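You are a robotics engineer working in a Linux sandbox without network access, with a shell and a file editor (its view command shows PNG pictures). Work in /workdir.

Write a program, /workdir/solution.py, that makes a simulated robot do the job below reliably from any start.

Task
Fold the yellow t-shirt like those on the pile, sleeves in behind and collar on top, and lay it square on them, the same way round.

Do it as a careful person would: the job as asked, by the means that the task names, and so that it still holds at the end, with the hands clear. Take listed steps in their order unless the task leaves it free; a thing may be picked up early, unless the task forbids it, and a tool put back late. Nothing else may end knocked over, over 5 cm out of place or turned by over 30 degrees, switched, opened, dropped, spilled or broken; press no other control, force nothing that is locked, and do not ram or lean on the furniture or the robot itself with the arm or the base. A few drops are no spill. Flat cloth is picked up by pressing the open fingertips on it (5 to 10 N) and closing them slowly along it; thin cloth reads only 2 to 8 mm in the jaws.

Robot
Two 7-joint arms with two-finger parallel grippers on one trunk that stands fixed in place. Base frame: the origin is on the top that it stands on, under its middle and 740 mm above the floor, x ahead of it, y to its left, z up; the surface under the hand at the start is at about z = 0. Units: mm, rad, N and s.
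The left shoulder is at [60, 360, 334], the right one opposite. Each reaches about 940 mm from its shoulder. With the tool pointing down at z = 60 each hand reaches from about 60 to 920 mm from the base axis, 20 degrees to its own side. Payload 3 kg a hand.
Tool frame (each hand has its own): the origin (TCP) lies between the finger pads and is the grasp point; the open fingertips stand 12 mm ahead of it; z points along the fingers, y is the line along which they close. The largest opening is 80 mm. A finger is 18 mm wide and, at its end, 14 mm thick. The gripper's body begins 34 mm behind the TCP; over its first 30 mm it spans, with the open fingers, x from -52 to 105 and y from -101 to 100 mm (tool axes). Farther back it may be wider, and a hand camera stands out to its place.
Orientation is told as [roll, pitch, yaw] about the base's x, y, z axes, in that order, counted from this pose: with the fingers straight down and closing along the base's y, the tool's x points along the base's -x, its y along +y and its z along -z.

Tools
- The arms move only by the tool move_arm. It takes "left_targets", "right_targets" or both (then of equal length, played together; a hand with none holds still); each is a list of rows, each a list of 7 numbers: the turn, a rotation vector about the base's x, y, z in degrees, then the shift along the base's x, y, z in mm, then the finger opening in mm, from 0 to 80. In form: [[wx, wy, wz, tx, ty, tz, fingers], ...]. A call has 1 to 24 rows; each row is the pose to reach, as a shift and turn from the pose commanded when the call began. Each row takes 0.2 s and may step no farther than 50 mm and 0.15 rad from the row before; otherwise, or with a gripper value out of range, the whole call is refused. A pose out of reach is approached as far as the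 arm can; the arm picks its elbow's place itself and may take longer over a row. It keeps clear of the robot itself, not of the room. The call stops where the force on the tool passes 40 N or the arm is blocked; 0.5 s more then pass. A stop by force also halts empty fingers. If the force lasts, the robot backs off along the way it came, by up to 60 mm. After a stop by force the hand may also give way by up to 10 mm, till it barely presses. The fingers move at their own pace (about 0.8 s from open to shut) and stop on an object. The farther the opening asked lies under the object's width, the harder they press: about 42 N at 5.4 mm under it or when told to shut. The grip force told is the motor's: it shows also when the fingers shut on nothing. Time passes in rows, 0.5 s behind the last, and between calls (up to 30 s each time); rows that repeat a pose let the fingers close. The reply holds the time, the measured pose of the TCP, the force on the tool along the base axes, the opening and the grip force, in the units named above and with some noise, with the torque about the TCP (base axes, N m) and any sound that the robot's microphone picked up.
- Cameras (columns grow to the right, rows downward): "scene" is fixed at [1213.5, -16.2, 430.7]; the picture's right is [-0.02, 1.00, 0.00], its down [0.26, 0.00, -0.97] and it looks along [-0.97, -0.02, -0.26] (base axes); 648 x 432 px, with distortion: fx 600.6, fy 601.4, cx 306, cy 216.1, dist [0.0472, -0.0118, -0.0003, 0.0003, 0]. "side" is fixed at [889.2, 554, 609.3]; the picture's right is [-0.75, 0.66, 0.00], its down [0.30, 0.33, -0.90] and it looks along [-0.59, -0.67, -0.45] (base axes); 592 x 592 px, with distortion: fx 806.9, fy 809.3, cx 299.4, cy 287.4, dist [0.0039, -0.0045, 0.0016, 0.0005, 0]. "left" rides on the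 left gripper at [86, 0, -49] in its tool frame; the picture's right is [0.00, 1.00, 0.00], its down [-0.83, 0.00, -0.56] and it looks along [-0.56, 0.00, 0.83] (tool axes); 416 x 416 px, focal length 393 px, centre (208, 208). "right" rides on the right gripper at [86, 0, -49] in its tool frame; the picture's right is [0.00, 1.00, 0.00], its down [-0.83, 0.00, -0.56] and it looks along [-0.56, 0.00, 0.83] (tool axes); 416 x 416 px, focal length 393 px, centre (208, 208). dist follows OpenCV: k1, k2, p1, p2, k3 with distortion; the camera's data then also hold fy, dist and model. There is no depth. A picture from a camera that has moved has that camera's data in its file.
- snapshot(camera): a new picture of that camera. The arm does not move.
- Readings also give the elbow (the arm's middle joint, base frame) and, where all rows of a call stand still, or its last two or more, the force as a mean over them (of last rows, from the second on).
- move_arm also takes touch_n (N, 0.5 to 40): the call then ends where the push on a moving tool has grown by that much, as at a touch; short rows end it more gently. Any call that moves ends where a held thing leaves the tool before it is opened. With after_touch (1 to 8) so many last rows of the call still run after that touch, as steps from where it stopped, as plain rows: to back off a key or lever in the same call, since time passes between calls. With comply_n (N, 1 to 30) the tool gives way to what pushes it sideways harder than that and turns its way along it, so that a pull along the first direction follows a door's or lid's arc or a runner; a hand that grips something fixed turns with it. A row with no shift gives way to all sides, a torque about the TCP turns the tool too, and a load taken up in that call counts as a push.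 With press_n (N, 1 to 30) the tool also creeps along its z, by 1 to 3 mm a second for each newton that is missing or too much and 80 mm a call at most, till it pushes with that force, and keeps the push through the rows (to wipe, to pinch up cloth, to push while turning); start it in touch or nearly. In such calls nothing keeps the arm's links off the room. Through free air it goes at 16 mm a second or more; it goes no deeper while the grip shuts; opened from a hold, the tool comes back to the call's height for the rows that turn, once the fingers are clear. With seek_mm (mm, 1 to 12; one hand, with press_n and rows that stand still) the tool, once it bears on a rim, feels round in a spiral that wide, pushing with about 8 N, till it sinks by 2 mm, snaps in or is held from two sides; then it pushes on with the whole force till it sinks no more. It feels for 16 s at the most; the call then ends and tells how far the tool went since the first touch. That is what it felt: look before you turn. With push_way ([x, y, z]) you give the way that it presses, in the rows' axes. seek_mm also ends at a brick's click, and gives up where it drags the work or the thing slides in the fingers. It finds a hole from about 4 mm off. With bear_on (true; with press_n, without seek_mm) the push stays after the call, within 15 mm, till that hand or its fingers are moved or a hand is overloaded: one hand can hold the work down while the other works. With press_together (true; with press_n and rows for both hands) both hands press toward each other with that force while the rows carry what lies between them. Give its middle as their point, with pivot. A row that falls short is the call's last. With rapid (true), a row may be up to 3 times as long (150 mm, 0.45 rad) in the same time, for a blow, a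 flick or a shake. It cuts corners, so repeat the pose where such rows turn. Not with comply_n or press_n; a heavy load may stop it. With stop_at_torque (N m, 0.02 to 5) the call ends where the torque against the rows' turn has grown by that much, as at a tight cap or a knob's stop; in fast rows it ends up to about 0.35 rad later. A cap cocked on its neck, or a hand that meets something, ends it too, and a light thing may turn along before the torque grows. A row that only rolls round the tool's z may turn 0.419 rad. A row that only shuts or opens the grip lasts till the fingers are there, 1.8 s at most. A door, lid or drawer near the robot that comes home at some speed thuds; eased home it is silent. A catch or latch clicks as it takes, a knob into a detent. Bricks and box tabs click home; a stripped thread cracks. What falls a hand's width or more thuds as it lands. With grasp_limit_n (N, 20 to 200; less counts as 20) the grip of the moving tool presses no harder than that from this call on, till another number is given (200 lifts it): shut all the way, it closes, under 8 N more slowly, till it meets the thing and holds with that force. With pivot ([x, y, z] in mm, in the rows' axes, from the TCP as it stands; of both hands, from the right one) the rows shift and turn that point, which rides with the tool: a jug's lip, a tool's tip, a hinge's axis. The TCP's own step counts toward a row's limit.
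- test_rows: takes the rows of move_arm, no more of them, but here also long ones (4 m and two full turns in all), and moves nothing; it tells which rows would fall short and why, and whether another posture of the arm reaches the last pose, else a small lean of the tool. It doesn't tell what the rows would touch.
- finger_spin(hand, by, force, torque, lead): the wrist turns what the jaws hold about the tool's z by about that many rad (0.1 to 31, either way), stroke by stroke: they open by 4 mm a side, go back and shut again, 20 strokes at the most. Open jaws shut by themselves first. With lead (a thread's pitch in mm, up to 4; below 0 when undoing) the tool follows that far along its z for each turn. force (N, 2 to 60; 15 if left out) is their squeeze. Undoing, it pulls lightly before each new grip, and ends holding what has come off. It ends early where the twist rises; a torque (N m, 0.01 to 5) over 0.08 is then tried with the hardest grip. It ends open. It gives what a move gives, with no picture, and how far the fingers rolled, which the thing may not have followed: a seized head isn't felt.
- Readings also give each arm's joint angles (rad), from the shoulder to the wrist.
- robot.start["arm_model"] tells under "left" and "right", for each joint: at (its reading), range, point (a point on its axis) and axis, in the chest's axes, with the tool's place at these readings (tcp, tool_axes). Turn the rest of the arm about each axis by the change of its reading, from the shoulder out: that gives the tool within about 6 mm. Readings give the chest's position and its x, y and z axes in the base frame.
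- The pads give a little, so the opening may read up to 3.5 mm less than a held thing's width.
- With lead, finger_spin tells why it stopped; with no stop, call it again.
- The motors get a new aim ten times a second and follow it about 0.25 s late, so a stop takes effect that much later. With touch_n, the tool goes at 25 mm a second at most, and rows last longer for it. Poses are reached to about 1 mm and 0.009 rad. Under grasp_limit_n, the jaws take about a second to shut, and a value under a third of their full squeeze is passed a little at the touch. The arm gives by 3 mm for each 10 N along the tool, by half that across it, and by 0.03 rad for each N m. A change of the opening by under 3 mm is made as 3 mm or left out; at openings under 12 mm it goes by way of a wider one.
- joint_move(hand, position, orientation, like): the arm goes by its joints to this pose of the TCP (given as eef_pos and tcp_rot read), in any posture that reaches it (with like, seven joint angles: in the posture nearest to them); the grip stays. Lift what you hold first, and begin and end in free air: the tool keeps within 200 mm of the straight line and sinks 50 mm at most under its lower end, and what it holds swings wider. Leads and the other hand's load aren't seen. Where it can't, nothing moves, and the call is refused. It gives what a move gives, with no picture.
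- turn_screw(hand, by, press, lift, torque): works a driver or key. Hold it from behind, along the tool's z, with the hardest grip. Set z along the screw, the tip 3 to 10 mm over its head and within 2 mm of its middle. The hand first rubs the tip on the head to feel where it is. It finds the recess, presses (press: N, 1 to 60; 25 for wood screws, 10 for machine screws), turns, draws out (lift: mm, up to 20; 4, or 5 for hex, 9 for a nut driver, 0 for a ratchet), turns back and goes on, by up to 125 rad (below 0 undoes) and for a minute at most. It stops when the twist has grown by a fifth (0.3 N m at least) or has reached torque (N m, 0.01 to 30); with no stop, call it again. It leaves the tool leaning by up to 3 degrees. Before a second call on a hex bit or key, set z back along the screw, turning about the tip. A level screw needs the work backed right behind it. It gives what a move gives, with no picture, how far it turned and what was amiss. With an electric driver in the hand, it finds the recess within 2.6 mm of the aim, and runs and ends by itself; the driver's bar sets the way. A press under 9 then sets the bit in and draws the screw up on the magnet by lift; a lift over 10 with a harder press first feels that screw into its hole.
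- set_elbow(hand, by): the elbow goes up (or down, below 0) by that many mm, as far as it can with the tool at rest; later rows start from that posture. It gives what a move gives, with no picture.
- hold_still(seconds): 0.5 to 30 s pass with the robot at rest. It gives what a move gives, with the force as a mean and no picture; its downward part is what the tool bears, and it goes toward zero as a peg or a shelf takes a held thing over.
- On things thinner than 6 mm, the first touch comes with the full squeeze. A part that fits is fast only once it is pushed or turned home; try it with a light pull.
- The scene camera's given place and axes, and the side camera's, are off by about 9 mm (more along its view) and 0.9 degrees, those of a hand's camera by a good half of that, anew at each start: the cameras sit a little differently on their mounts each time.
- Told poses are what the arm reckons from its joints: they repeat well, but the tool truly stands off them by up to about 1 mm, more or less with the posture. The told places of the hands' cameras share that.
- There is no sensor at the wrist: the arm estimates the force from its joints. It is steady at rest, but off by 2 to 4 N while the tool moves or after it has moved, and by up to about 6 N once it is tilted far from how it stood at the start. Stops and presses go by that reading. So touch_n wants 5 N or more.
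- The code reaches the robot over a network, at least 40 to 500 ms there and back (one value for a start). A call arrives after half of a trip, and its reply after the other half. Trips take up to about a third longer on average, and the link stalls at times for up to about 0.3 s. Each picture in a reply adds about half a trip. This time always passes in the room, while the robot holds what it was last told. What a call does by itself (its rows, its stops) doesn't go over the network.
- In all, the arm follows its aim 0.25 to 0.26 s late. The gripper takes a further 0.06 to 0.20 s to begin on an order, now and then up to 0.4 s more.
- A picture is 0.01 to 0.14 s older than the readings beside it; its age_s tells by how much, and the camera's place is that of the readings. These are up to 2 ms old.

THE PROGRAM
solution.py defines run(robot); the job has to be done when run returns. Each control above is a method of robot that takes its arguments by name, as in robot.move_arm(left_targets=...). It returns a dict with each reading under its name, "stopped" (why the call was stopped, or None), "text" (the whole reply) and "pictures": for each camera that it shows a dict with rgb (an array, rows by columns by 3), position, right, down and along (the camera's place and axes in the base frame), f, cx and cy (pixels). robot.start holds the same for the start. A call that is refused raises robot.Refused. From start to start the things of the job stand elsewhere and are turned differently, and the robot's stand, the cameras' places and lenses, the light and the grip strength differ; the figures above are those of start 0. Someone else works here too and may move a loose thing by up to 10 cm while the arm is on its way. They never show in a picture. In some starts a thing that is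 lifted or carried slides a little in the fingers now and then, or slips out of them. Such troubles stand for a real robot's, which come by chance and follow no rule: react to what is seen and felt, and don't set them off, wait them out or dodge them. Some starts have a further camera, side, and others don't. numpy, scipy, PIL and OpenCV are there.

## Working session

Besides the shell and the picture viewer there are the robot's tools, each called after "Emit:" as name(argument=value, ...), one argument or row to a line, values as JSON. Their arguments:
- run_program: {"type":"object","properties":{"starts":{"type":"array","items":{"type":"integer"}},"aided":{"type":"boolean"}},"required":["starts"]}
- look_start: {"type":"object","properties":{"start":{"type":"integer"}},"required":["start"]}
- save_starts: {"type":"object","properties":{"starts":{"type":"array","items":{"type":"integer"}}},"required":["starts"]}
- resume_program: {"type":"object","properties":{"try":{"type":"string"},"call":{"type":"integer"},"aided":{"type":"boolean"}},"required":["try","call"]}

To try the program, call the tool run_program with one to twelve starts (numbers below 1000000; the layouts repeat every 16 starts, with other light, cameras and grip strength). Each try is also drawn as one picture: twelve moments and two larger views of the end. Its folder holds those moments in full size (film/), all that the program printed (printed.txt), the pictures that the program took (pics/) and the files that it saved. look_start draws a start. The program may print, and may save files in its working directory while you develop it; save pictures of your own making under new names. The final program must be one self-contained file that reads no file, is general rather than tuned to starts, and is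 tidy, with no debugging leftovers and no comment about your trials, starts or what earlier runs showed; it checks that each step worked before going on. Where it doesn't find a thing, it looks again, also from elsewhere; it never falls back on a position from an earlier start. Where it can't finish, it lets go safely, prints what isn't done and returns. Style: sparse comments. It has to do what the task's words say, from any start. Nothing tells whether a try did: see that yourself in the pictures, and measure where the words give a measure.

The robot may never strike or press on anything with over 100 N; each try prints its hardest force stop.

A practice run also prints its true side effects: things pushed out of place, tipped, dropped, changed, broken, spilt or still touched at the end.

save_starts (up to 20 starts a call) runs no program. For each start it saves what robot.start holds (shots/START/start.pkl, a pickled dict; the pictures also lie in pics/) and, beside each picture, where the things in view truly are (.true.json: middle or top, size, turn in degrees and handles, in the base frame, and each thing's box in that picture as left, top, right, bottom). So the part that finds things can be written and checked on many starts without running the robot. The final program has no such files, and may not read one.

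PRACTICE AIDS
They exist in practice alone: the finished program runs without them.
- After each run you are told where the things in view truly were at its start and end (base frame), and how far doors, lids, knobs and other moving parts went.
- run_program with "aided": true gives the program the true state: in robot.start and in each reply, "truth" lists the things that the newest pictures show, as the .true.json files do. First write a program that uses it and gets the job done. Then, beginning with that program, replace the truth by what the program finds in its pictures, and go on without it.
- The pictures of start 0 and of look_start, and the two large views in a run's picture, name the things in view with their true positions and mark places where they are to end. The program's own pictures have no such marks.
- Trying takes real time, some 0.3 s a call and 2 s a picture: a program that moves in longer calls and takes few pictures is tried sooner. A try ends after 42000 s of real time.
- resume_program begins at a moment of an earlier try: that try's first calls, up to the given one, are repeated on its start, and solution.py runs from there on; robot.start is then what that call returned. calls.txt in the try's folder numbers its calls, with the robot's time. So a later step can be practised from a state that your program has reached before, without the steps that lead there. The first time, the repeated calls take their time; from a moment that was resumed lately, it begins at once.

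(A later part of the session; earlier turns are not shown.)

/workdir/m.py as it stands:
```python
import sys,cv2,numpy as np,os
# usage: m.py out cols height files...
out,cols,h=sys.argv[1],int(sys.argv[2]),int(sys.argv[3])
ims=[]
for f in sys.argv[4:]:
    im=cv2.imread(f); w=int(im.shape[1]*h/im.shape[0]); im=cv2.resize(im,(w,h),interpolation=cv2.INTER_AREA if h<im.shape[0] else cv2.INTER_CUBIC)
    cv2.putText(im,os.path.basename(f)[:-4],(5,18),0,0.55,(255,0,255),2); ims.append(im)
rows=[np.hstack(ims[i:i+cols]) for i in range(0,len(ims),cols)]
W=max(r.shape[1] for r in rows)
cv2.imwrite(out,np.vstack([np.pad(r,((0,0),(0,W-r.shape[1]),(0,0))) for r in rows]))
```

Emit:
run_program(
  starts=[6,22,38,54,70,86,102,118,134,150,166,182],
  aided=true,
)

```text
start 6: the program ran to its end; ended at 155 s after 69 calls; force stops 0; side effects: none; picture: runs/009_start6/film.png
truly, at the start (base frame, mm): yellow t-shirt middle [431.0, 19.0, 2.0], its own corners (two of the hem, then the upper outer ends) [[265.0, -174.0, 2.0], [197.0, 119.0, 3.0], [477.0, 266.0, 3.0], [581.0, -182.0, 3.0]], the middle of its top edge [606.0, 60.0, 2.0], 100% lying open; folded t-shirt middle [391.0, -389.0, 30.0], turned -77.0 degrees; folded t-shirt middle [395.0, -379.0, 10.0], turned -79.0 degrees
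truly, at the end (base frame, mm): yellow t-shirt middle [384.0, -387.0, 54.0], its own corners (two of the hem, then the upper outer ends) [[481.0, -342.0, 56.0], [481.0, -399.0, 68.0], [372.0, -333.0, 59.0], [414.0, -429.0, 50.0]], the middle of its top edge [456.0, -379.0, 64.0], 26% lying open; folded t-shirt middle [391.0, -389.0, 30.0], turned -77.0 degrees; folded t-shirt middle [395.0, -379.0, 10.0], turned -79.0 degrees

start 22: the program ran to its end; ended at 143 s after 69 calls; force stops 0; side effects: none; picture: runs/009_start22/film.png
truly, at the start (base frame, mm): yellow t-shirt middle [431.0, 19.0, 2.0], its own corners (two of the hem, then the upper outer ends) [[265.0, -174.0, 2.0], [197.0, 119.0, 3.0], [477.0, 266.0, 3.0], [581.0, -182.0, 3.0]], the middle of its top edge [606.0, 60.0, 2.0], 100% lying open; folded t-shirt middle [391.0, -388.0, 30.0], turned -77.0 degrees; folded t-shirt middle [395.0, -379.0, 10.0], turned -79.0 degrees
truly, at the end (base frame, mm): yellow t-shirt middle [388.0, -391.0, 55.0], its own corners (two of the hem, then the upper outer ends) [[485.0, -346.0, 57.0], [479.0, -396.0, 63.0], [359.0, -336.0, 64.0], [421.0, -433.0, 51.0]], the middle of its top edge [454.0, -363.0, 56.0], 26% lying open; folded t-shirt middle [391.0, -388.0, 30.0], turned -77.0 degrees; folded t-shirt middle [395.0, -379.0, 10.0], turned -79.0 degrees

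start 38: the program ran to its end; ended at 147 s after 69 calls; force stops 0; side effects: none; picture: runs/009_start38/film.png
truly, at the start (base frame, mm): yellow t-shirt middle [431.0, 19.0, 2.0], its own corners (two of the hem, then the upper outer ends) [[265.0, -174.0, 2.0], [197.0, 119.0, 3.0], [477.0, 266.0, 3.0], [581.0, -182.0, 3.0]], the middle of its top edge [606.0, 60.0, 2.0], 100% lying open; folded t-shirt middle [391.0, -389.0, 30.0], turned -77.0 degrees; folded t-shirt middle [395.0, -379.0, 10.0], turned -79.0 degrees
truly, at the end (base frame, mm): yellow t-shirt middle [388.0, -390.0, 56.0], its own corners (two of the hem, then the upper outer ends) [[490.0, -325.0, 52.0], [497.0, -410.0, 62.0], [366.0, -335.0, 67.0], [403.0, -438.0, 56.0]], the middle of its top edge [458.0, -377.0, 56.0], 26% lying open; folded t-shirt middle [391.0, -389.0, 30.0], turned -77.0 degrees; folded t-shirt middle [395.0, -379.0, 10.0], turned -79.0 degrees

start 54: the program ran to its end; ended at 147 s after 69 calls; force stops 0; side effects: none; picture: runs/009_start54/film.png
truly, at the start (base frame, mm): yellow t-shirt middle [431.0, 19.0, 2.0], its own corners (two of the hem, then the upper outer ends) [[265.0, -174.0, 2.0], [197.0, 119.0, 3.0], [477.0, 266.0, 3.0], [581.0, -182.0, 3.0]], the middle of its top edge [606.0, 60.0, 2.0], 100% lying open; folded t-shirt middle [391.0, -388.0, 30.0], turned -77.0 degrees; folded t-shirt middle [395.0, -379.0, 10.0], turned -79.0 degrees
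truly, at the end (base frame, mm): yellow t-shirt middle [387.0, -393.0, 54.0], its own corners (two of the hem, then the upper outer ends) [[478.0, -339.0, 57.0], [498.0, -381.0, 56.0], [375.0, -346.0, 70.0], [411.0, -434.0, 51.0]], the middle of its top edge [454.0, -368.0, 48.0], 27% lying open; folded t-shirt middle [391.0, -388.0, 30.0], turned -77.0 degrees; folded t-shirt middle [395.0, -379.0, 10.0], turned -79.0 degrees

start 70: the program ran to its end; ended at 153 s after 69 calls; force stops 0; side effects: none; picture: runs/009_start70/film.png
truly, at the start (base frame, mm): yellow t-shirt middle [431.0, 19.0, 2.0], its own corners (two of the hem, then the upper outer ends) [[265.0, -174.0, 2.0], [197.0, 119.0, 3.0], [477.0, 266.0, 3.0], [581.0, -182.0, 3.0]], the middle of its top edge [606.0, 60.0, 2.0], 100% lying open; folded t-shirt middle [391.0, -389.0, 30.0], turned -77.0 degrees; folded t-shirt middle [395.0, -379.0, 10.0], turned -79.0 degrees
truly, at the end (base frame, mm): yellow t-shirt middle [388.0, -398.0, 55.0], its own corners (two of the hem, then the upper outer ends) [[460.0, -345.0, 73.0], [479.0, -399.0, 61.0], [372.0, -341.0, 64.0], [418.0, -434.0, 52.0]], the middle of its top edge [463.0, -374.0, 64.0], 25% lying open; folded t-shirt middle [391.0, -389.0, 30.0], turned -77.0 degrees; folded t-shirt middle [395.0, -379.0, 10.0], turned -79.0 degrees

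start 86: the program ran to its end; ended at 140 s after 69 calls; force stops 0; side effects: none; picture: runs/009_start86/film.png
truly, at the start (base frame, mm): yellow t-shirt middle [431.0, 19.0, 2.0], its own corners (two of the hem, then the upper outer ends) [[265.0, -174.0, 2.0], [197.0, 119.0, 3.0], [477.0, 266.0, 3.0], [581.0, -182.0, 3.0]], the middle of its top edge [606.0, 60.0, 2.0], 100% lying open; folded t-shirt middle [391.0, -389.0, 30.0], turned -77.0 degrees; folded t-shirt middle [395.0, -379.0, 10.0], turned -79.0 degrees
truly, at the end (base frame, mm): yellow t-shirt middle [372.0, -419.0, 57.0], its own corners (two of the hem, then the upper outer ends) [[466.0, -332.0, 59.0], [480.0, -394.0, 51.0], [323.0, -452.0, 69.0], [395.0, -441.0, 66.0]], the middle of its top edge [397.0, -493.0, 59.0], 30% lying open; folded t-shirt middle [391.0, -389.0, 30.0], turned -77.0 degrees; folded t-shirt middle [395.0, -379.0, 10.0], turned -79.0 degrees

start 102: the program ran to its end; ended at 148 s after 69 calls; force stops 0; side effects: none; picture: runs/009_start102/film.png
truly, at the start (base frame, mm): yellow t-shirt middle [431.0, 19.0, 2.0], its own corners (two of the hem, then the upper outer ends) [[265.0, -174.0, 2.0], [197.0, 119.0, 3.0], [477.0, 266.0, 3.0], [581.0, -182.0, 3.0]], the middle of its top edge [606.0, 60.0, 2.0], 100% lying open; folded t-shirt middle [391.0, -389.0, 30.0], turned -77.0 degrees; folded t-shirt middle [395.0, -379.0, 10.0], turned -79.0 degrees
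truly, at the end (base frame, mm): yellow t-shirt middle [390.0, -388.0, 53.0], its own corners (two of the hem, then the upper outer ends) [[497.0, -324.0, 41.0], [487.0, -405.0, 60.0], [368.0, -331.0, 61.0], [419.0, -431.0, 52.0]], the middle of its top edge [462.0, -373.0, 48.0], 28% lying open; folded t-shirt middle [391.0, -389.0, 30.0], turned -77.0 degrees; folded t-shirt middle [395.0, -379.0, 10.0], turned -79.0 degrees

start 118: the program ran to its end; ended at 134 s after 62 calls; force stops 0; side effects: beach tee is still touched; picture: runs/009_start118/film.png
truly, at the start (base frame, mm): yellow t-shirt middle [431.0, 19.0, 2.0], its own corners (two of the hem, then the upper outer ends) [[265.0, -174.0, 2.0], [197.0, 119.0, 3.0], [477.0, 266.0, 3.0], [581.0, -182.0, 3.0]], the middle of its top edge [606.0, 60.0, 2.0], 100% lying open; folded t-shirt middle [391.0, -389.0, 30.0], turned -77.0 degrees; folded t-shirt middle [395.0, -379.0, 10.0], turned -79.0 degrees
truly, at the end (base frame, mm): yellow t-shirt middle [340.0, 6.0, 13.0], its own corners (two of the hem, then the upper outer ends) [[400.0, 47.0, 29.0], [422.0, -20.0, 23.0], [344.0, 69.0, 15.0], [308.0, 27.0, 8.0]], the middle of its top edge [421.0, 27.0, 28.0], 24% lying open; folded t-shirt middle [395.0, -379.0, 10.0], turned -79.0 degrees; folded t-shirt middle [391.0, -389.0, 30.0], turned -77.0 degrees
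EXC RuntimeError('lift stopped')

start 134: the program ran to its end; ended at 130 s after 62 calls; force stops 1, the hardest at 50 N; side effects: beach tee is still touched; picture: runs/009_start134/film.png
truly, at the start (base frame, mm): yellow t-shirt middle [431.0, 19.0, 2.0], its own corners (two of the hem, then the upper outer ends) [[265.0, -174.0, 2.0], [197.0, 119.0, 3.0], [477.0, 266.0, 3.0], [581.0, -182.0, 3.0]], the middle of its top edge [606.0, 60.0, 2.0], 100% lying open; folded t-shirt middle [391.0, -388.0, 30.0], turned -77.0 degrees; folded t-shirt middle [395.0, -379.0, 10.0], turned -79.0 degrees
truly, at the end (base frame, mm): yellow t-shirt middle [346.0, -12.0, 16.0], its own corners (two of the hem, then the upper outer ends) [[415.0, 45.0, 13.0], [439.0, -30.0, 21.0], [333.0, 7.0, 37.0], [383.0, -19.0, 8.0]], the middle of its top edge [409.0, -49.0, 24.0], 24% lying open; folded t-shirt middle [395.0, -379.0, 10.0], turned -79.0 degrees; folded t-shirt middle [391.0, -388.0, 30.0], turned -77.0 degrees
EXC Refused('row 1 steps farther than a row can; nothing moved')

start 150: the program ran to its end; ended at 163 s after 79 calls; force stops 0; side effects: none; picture: runs/009_start150/film.png
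truly, at the start (base frame, mm): yellow t-shirt middle [431.0, 19.0, 2.0], its own corners (two of the hem, then the upper outer ends) [[265.0, -174.0, 2.0], [197.0, 119.0, 3.0], [477.0, 266.0, 3.0], [581.0, -182.0, 3.0]], the middle of its top edge [606.0, 60.0, 2.0], 100% lying open; folded t-shirt middle [391.0, -388.0, 30.0], turned -77.0 degrees; folded t-shirt middle [395.0, -379.0, 10.0], turned -79.0 degrees
truly, at the end (base frame, mm): yellow t-shirt middle [395.0, -384.0, 54.0], its own corners (two of the hem, then the upper outer ends) [[468.0, -337.0, 51.0], [485.0, -395.0, 44.0], [387.0, -319.0, 58.0], [411.0, -419.0, 49.0]], the middle of its top edge [481.0, -365.0, 42.0], 26% lying open; folded t-shirt middle [391.0, -388.0, 30.0], turned -77.0 degrees; folded t-shirt middle [395.0, -379.0, 10.0], turned -79.0 degrees

start 166: the program ran to its end; ended at 135 s after 56 calls; force stops 0; side effects: none; picture: runs/009_start166/film.png
truly, at the start (base frame, mm): yellow t-shirt middle [431.0, 19.0, 2.0], its own corners (two of the hem, then the upper outer ends) [[265.0, -174.0, 2.0], [197.0, 119.0, 3.0], [477.0, 266.0, 3.0], [581.0, -182.0, 3.0]], the middle of its top edge [606.0, 60.0, 2.0], 100% lying open; folded t-shirt middle [391.0, -389.0, 30.0], turned -77.0 degrees; folded t-shirt middle [395.0, -379.0, 10.0], turned -79.0 degrees
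truly, at the end (base frame, mm): yellow t-shirt middle [348.0, 7.0, 13.0], its own corners (two of the hem, then the upper outer ends) [[425.0, 41.0, 16.0], [436.0, -16.0, 11.0], [364.0, 59.0, 23.0], [325.0, 56.0, 9.0]], the middle of its top edge [444.0, 27.0, 6.0], 27% lying open; folded t-shirt middle [391.0, -389.0, 30.0], turned -77.0 degrees; folded t-shirt middle [395.0, -379.0, 10.0], turned -79.0 degrees
EXC Refused('it found no way there; nothing moved')

start 182: the program ran to its end; ended at 107 s after 60 calls; force stops 0; side effects: none; picture: runs/009_start182/film.png
truly, at the start (base frame, mm): yellow t-shirt middle [431.0, 19.0, 2.0], its own corners (two of the hem, then the upper outer ends) [[265.0, -174.0, 2.0], [197.0, 119.0, 3.0], [477.0, 266.0, 3.0], [581.0, -182.0, 3.0]], the middle of its top edge [606.0, 60.0, 2.0], 100% lying open; folded t-shirt middle [391.0, -388.0, 30.0], turned -77.0 degrees; folded t-shirt middle [395.0, -379.0, 10.0], turned -79.0 degrees
truly, at the end (base frame, mm): yellow t-shirt middle [431.0, 19.0, 2.0], its own corners (two of the hem, then the upper outer ends) [[265.0, -174.0, 2.0], [197.0, 119.0, 3.0], [477.0, 266.0, 3.0], [581.0, -182.0, 3.0]], the middle of its top edge [606.0, 60.0, 2.0], 100% lying open; folded t-shirt middle [391.0, -388.0, 30.0], turned -77.0 degrees; folded t-shirt middle [395.0, -379.0, 10.0], turned -79.0 degrees
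```

```bash
cd /workdir; cat > m2.py <<'E'
import sys,cv2,numpy as np,os
# usage: m2.py run starts names [h] [crop]   one column per start, one row per name
run,starts,names=sys.argv[1],sys.argv[2].split(','),sys.argv[3].split(',')
h=int(sys.argv[4]) if len(sys.argv)>4 else 240
rows=[]
for n in names:
    crop=0
    if ':' in n: n,crop=n.split(':'); crop=float(crop)
    r=[]
    for s in starts:
        f=f'runs/{run}_start{s}/{n}.png'
        im=cv2.imread(f) if os.path.exists(f) else np.zeros((h,h,3),np.uint8)
        if crop: a,b=int(im.shape[0]*crop),int(im.shape[1]*crop); im=im[a:-a,b:-b]
        im=cv2.resize(im,(h,h),interpolation=cv2.INTER_AREA if h<im.shape[0] else cv2.INTER_CUBIC)
        cv2.putText(im,f'{s} {n}',(3,14),0,0.45,(255,0,255),1); r.append(im)
    rows.append(np.hstack(r))
cv2.imwrite('view/a.png',np.vstack(rows))
E
python3 m2.py 009 6,22,38,54,70,86,102 f3_left:0.15,f4_right:0.15,final_right:0.12,finalb_right:0.1 270; grep -A3 PROBE runs/009_start182/log.txt | grep -v '^fly\|^     \|^--' | cut -c1-600; for s in 6 22 38 54 70 86 102 118 134 150; do echo $s; grep -A2 "press_n': \(8\|14\)" runs/009_start$s/log.txt | tail -2 | cut -c1-150; grep -B2 'snap chang side' runs/009_start$s/log.txt | cut -c1-150; done
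```

```text
PROBE 300 0 every row is in reach ['stopped', 'every row is in reach', 'truth', 'pictures']
PROBE 300 4 every row is in reach ['stopped', 'every row is in reach', 'truth', 'pictures']
PROBE 300 8 every row is in reach ['stopped', 'every row is in reach', 'truth', 'pictures']
PROBE 400 0 every row is in reach ['stopped', 'every row is in reach', 'truth', 'pictures']
PROBE 400 4 every row is in reach ['stopped', 'every row is in reach', 'truth', 'pictures']
PROBE 400 8 every row is in reach ['stopped', 'every row is in reach', 'truth', 'pictures']
PROBE 500 0 every row is in reach ['stopped', 'every row is in reach', 'truth', 'pictures']
PROBE 500 4 every row is in reach ['stopped', 'every row is in reach', 'truth', 'pictures']
PROBE 500 8 every row is in reach ['stopped', 'every row is in reach', 'truth', 'pictures']
PROBE 600 0 every row is in reach ['stopped', 'every row is in reach', 'truth', 'pictures']
PROBE 600 4 every row is in reach ['stopped', 'every row is in reach', 'truth', 'pictures']
PROBE 600 8 every row is in reach ['stopped', 'every row is in reach', 'truth', 'pictures']
6
     l [360.0, 61.4, 18.0] [ 16.  -4. -81.] F [-3.1, 1.7, 6.5] op 6.5 9.5 q [ 1.4  0.5 -0.7  2.6 -0.8 -0.2  0.3]
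     r [384.1, -75.5, 17.6] [-16.  -4. 101.] F [-3.0, -0.3, 7.4] op 6.8 12.0 q [ 1.1  0.5 -0.3  2.7 -0.2 -0.3 -0.8]
     l [509.5, 91.2, 236.6] [-25.  -8. -80.] F [-0.3, 1.8, -1.0] op 6.5 9.0 q [-0.   0.2  0.5  2.1  0.3  1.2 -1.1]
     r [534.1, -50.7, 236.8] [ 25.  -8. 100.] F [-0.2, 0.4, -1.5] op 4.5 31.7 q [ 0.1  0.4  0.4  1.8  0.1  1.4 -1.3]
snap chang side [[514.0, 44.0, 242.0], [511.0, -20.0, 243.0], [488.0, 71.0, 163.0], [526.0, -32.0, 174.0]] [509.0, 17.0, 235.0] 247.0 0.07
22
     l [367.1, 67.0, 18.3] [ 19.  -4. -81.] F [0.6, -0.8, 4.1] op 5.0 36.7 q [ 1.5  0.6 -0.8  2.7 -0.6 -0.2  0.1]
     r [389.0, -71.1, 18.2] [-19.  -4. 101.] F [-5.2, -3.7, 11.7] op 8.1 15.7 q [ 1.1  0.5 -0.3  2.7 -0.  -0.3 -0.9]
     l [507.8, 93.8, 227.2] [-25.  -8. -80.] F [0.5, -1.3, -0.2] op 4.8 37.2 q [ 0.1  0.2  0.3  2.1  0.3  1.2 -1.2]
     r [534.3, -48.0, 226.1] [ 25.  -8. 100.] F [1.7, -2.7, -1.7] op 7.3 12.7 q [ 0.3  0.4  0.3  1.8  0.2  1.3 -1.3]
snap chang side [[498.0, 37.0, 233.0], [523.0, -15.0, 227.0], [483.0, 67.0, 160.0], [524.0, -35.0, 174.0]] [503.0, 24.0, 229.0] 249.0 0.07
38
     l [357.0, 62.8, 19.0] [ 24.  -4. -81.] F [-1.9, -1.5, 3.9] op 7.1 12.5 q [ 1.1  0.5 -0.4  2.5 -1.9  0.1  1.3]
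     r [380.9, -74.2, 19.0] [-24.  -4. 101.] F [-3.1, -0.3, 7.8] op 7.8 15.5 q [ 1.4  0.6 -0.6  2.7 -0.3 -0.5 -0.5]
     l [503.3, 90.8, 231.1] [-25.  -8. -80.] F [0.1, -2.3, -0.3] op 6.5 10.5 q [ 0.1  0.2  0.3  2.1  0.3  1.2 -1.1]
     r [527.7, -51.1, 230.5] [ 25.  -8. 100.] F [-0.5, 0.8, -1.1] op 6.5 12.8 q [ 0.1  0.4  0.5  1.8  0.1  1.3 -1.3]
snap chang side [[491.0, 60.0, 228.0], [507.0, -28.0, 232.0], [482.0, 76.0, 151.0], [515.0, -35.0, 155.0]] [498.0, 15.0, 225.0] 247.0 0.08
54
     l [371.6, 66.5, 18.8] [ 24.  -4. -81.] F [-3.8, 2.8, 9.0] op 7.0 16.5 q [ 1.7  0.7 -0.9  2.6 -0.7 -0.3  0.3]
     r [396.7, -70.0, 19.3] [-24.  -4. 101.] F [-3.8, 0.0, 8.3] op 8.4 25.9 q [ 1.2  0.6 -0.4  2.7 -0.  -0.4 -0.8]
     l [504.8, 93.2, 216.5] [-25.  -8. -80.] F [0.8, -1.9, 0.1] op 6.6 14.5 q [ 0.2  0.2  0.3  2.1  0.3  1.1 -1.2]
     r [529.5, -48.8, 216.8] [ 25.  -8. 100.] F [-1.1, 1.0, -1.7] op 7.9 23.8 q [ 0.2  0.4  0.3  1.8  0.2  1.3 -1.3]
snap chang side [[489.0, 48.0, 219.0], [501.0, -18.0, 222.0], [495.0, 65.0, 158.0], [520.0, -32.0, 173.0]] [497.0, 22.0, 214.0] 239.0 0.08
70
     l [364.8, 66.0, 18.3] [ 12.  -4. -81.] F [-2.0, 1.3, 8.2] op 4.3 28.7 q [ 1.2  0.5 -0.5  2.6 -0.9 -0.1  0.3]
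     r [388.1, -70.8, 18.5] [-12.  -4. 100.] F [-1.8, 0.4, 7.1] op 7.6 12.4 q [ 0.9  0.5 -0.2  2.7 -0.2 -0.2 -0.8]
     l [510.5, 94.6, 234.7] [-25.  -8. -80.] F [2.6, 2.0, -1.6] op 4.0 28.2 q [-0.2  0.3  0.7  2.1  0.2  1.2 -1.1]
     r [535.5, -47.7, 235.6] [ 25.  -8. 100.] F [-1.1, -0.8, -0.2] op 6.9 11.1 q [ 0.1  0.4  0.5  1.8  0.1  1.4 -1.3]
snap chang side [[514.0, 54.0, 240.0], [524.0, -15.0, 248.0], [501.0, 72.0, 161.0], [530.0, -33.0, 183.0]] [501.0, 19.0, 226.0] 248.0 0.09
86
     l [353.9, 60.1, 19.5] [ 22.  -4. -80.] F [-0.5, -0.6, 3.4] op 4.2 13.0 q [ 0.7  0.4  0.   2.5 -1.8  0.3  1.1]
     r [377.6, -76.0, 19.4] [-22.  -4. 101.] F [-3.3, -1.4, 7.8] op 6.0 10.9 q [ 0.4  0.4  0.2  2.4 -2.2  0.2  1. ]
     l [504.3, 88.7, 242.0] [-25.  -8. -80.] F [-1.4, -0.4, 0.1] op 4.2 12.6 q [-0.3  0.2  0.8  2.1  0.2  1.2 -1.1]
     r [529.7, -52.7, 240.3] [ 25.  -8. 100.] F [-0.4, -0.7, -2.6] op 4.6 33.6 q [-0.2  0.5  0.8  1.8 -0.1  1.3 -1.1]
snap chang side [[486.0, 55.0, 241.0], [502.0, -30.0, 246.0], [472.0, -36.0, 96.0], [534.0, -32.0, 167.0]] [527.0, -75.0, 155.0] 252.0 0.14
102
     l [360.6, 62.8, 16.7] [ 14.  -4. -81.] F [-5.5, 0.0, 12.5] op 6.8 18.2 q [ 1.3  0.5 -0.6  2.6 -0.8 -0.2  0.2]
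     r [385.7, -72.8, 17.2] [-14.  -4. 100.] F [-2.7, -0.9, 14.6] op 7.2 23.1 q [ 1.   0.5 -0.3  2.7 -0.2 -0.2 -0.8]
     l [504.9, 92.4, 228.3] [-24.  -7. -80.] F [0.1, -0.4, -2.8] op 6.3 14.3 q [-0.1  0.2  0.6  2.1  0.2  1.2 -1.1]
     r [528.2, -50.8, 227.6] [ 25.  -8. 100.] F [1.5, -2.3, 1.3] op 6.8 21.9 q [ 0.1  0.4  0.4  1.8  0.1  1.3 -1.3]
snap chang side [[492.0, 55.0, 223.0], [511.0, -27.0, 234.0], [490.0, 69.0, 159.0], [519.0, -34.0, 168.0]] [496.0, 16.0, 220.0] 249.0 0.07
118
     l [389.0, 81.8, 18.8] [-14.  -4. -79.] F [-0.7, -1.6, 5.1] op 6.9 18.8 q [ 0.3  0.4  0.4  2.5  0.2  0.4 -1. ]
     r [415.2, -60.4, 17.0] [14. -4. 99.] F [-2.4, 3.9, 0.9] op 7.6 12.9 q [ 0.5  0.5  0.1  2.3  0.2  0.5 -1.3]
134
     l [401.4, 82.5, 17.7] [-15.  -4. -80.] F [-0.6, -1.0, 1.6] op 9.4 0.4 q [ 0.2  0.5  0.4  2.5  0.2  0.4 -1. ]
     r [426.4, -57.3, 18.9] [15. -4. 99.] F [0.8, 0.3, 3.2] op 12.2 8.2 q [ 0.5  0.5  0.1  2.3  0.2  0.6 -1.3]
150
     l [384.3, 81.8, 18.7] [-13.  -4. -79.] F [-0.4, 2.5, 1.9] op 9.9 8.0 q [ 0.3  0.4  0.3  2.5  0.3  0.3 -1. ]
     r [412.3, -61.2, 18.9] [13. -4. 99.] F [-1.8, 2.6, 4.6] op 11.8 7.4 q [ 0.5  0.5  0.1  2.4  0.2  0.5 -1.3]
     l [246.3, 56.7, 227.1] [-25.  -8. -80.] F [1.6, 2.0, -1.6] op 8.5 17.8 q [ 0.2 -0.4  0.7  2.7  0.8  1.1 -1.1]
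     r [270.9, -83.5, 227.3] [ 25.  -8. 100.] F [-1.0, 0.3, 1.0] op 8.8 24.0 q [-1.4  0.5  2.1  2.7 -0.1  1.  -0.9]
snap chang side [[268.0, 25.0, 230.0], [280.0, -49.0, 217.0], [222.0, 46.0, 186.0], [257.0, -49.0, 173.0]] [285.0, -14.0, 240.0] 255.0 0.12
```

View /workdir/view/a.png

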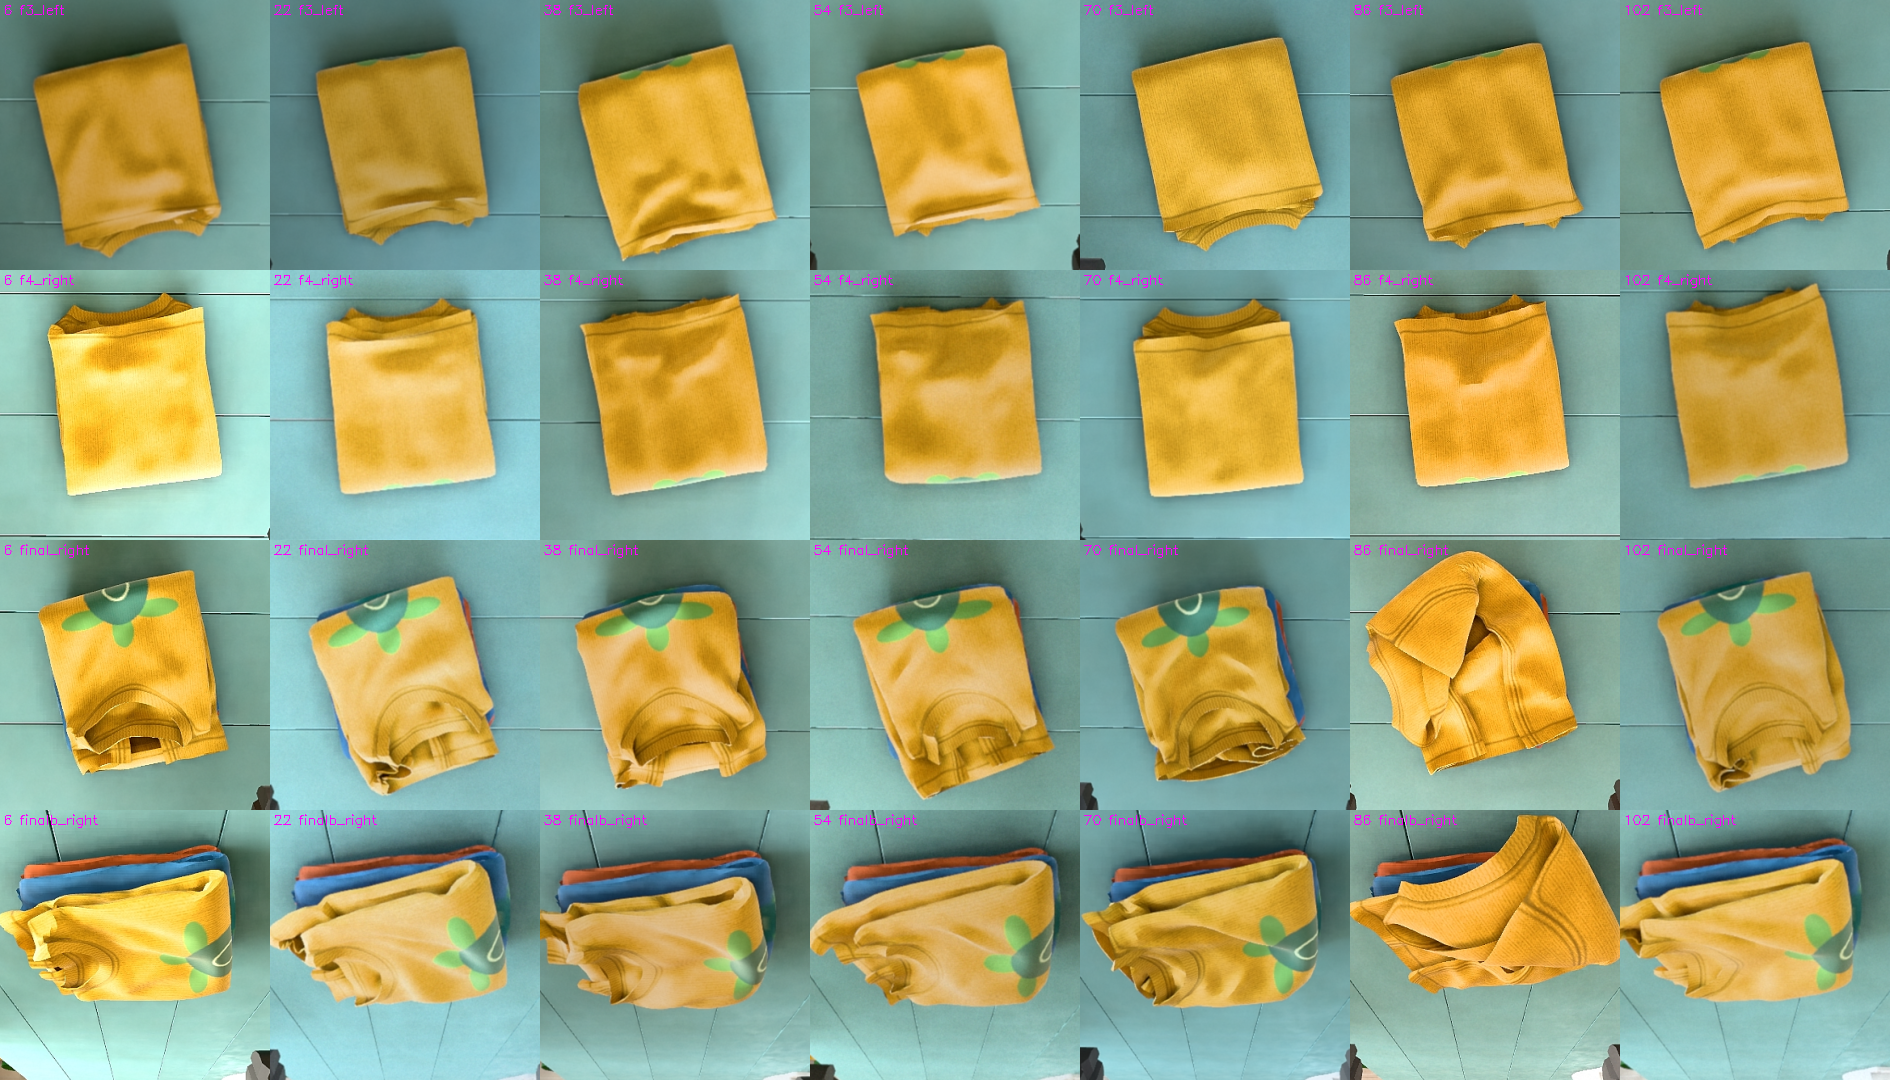

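```bash
cd /workdir && python3 m2.py 009 118,134,150,166 f3_left:0.15,f4_right:0.15,final_right:0.12,finalb_right:0.1 300; for s in 118 134; do grep -A8 "press_n': 8" runs/009_start$s/log.txt | tail -6 | cut -c1-250; done; grep -n "no way" -B12 runs/009_start166/log.txt | head -30 | cut -c1-200; cp view/a.png view/b.png; python3 m.py view/a.png 3 560 runs/009_start{54,102,6}/final_right.png runs/009_start{54,102,6}/finalb_right.png
```

```text
snap cp left [[400.0, 47.0, 29.0], [422.0, -20.0, 22.0], [344.0, 69.0, 15.0], [308.0, 27.0, 8.0]] [421.0, 27.0, 28.0] 44.0 0.24
snap cp right [[400.0, 47.0, 29.0], [422.0, -20.0, 22.0], [344.0, 69.0, 15.0], [308.0, 27.0, 8.0]] [421.0, 27.0, 28.0] 44.0 0.24
play 12 rows 15s {} err {'l': 262, 'r': 264} t=134.0 the left forearm leant on something, up to 6 N hardest press of base, trunk or arm so far: 34 N stops so far: 2 stopped in row 1 (left hand): the arm was blocked (forearm on the other arm); the com
     l [389.0, 82.2, 19.3] [-14.  -4. -79.] F [-1.4, -1.2, 4.1] op 6.7 18.3 q [ 0.3  0.4  0.4  2.5  0.2  0.4 -1. ]
     r [415.6, -60.2, 17.5] [14. -4. 99.] F [-3.0, 3.6, -0.5] op 7.6 12.1 q [ 0.5  0.5  0.1  2.3  0.2  0.5 -1.3]
Traceback (most recent call last):
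snap cp left [[415.0, 45.0, 13.0], [439.0, -30.0, 21.0], [333.0, 7.0, 37.0], [383.0, -19.0, 8.0]] [409.0, -49.0, 24.0] 66.0 0.24
snap cp right [[415.0, 45.0, 13.0], [439.0, -30.0, 21.0], [333.0, 7.0, 37.0], [383.0, -19.0, 8.0]] [409.0, -49.0, 24.0] 66.0 0.24
Traceback (most recent call last):
  File "solution.py", line 411, in run
    try: (probe if startno() // 16 == 11 else run2)(robot)
         ~~~~~~~~~~~~~~~~~~~~~~~~~~~~~~~~~~~~~~~~~~^^^^^^^
138-    ~~~~~^^^^^^^^^^^^^^^^^^^^^^^^^^^^^^^^^^^^^^^^
139-  File "solution.py", line 171, in pinch
140-    fly(b, h, *tip(g["c0"] + Z * 150, g["R"], 0)[:2], g.get("q7"))
141-    ~~~^^^^^^^^^^^^^^^^^^^^^^^^^^^^^^^^^^^^^^^^^^^^^^^^^^^^^^^^^^^
142-  File "solution.py", line 147, in fly
143-    b.last = b.r.joint_move(hand=h, position=[float(x) for x in p], orientation=[float(x) for x in Rot.from_matrix(R @ DOWN).as_euler("xyz")], like=[float(x) for x in q])
144-             ~~~~~~~~~~~~~~^^^^^^^^^^^^^^^^^^^^^^^^^^^^^^^^^^^^^^^^^^^^^^^^^^^^^^^^^^^^^^^^^^^^^^^^^^^^^^^^^^^^^^^^^^^^^^^^^^^^^^^^^^^^^^^^^^^^^^^^^^^^^^^^^^^^^^^^^^^^^^^
147-           ~~~~~~~~~~~~^^
150:Refused: it found no way there; nothing moved
```

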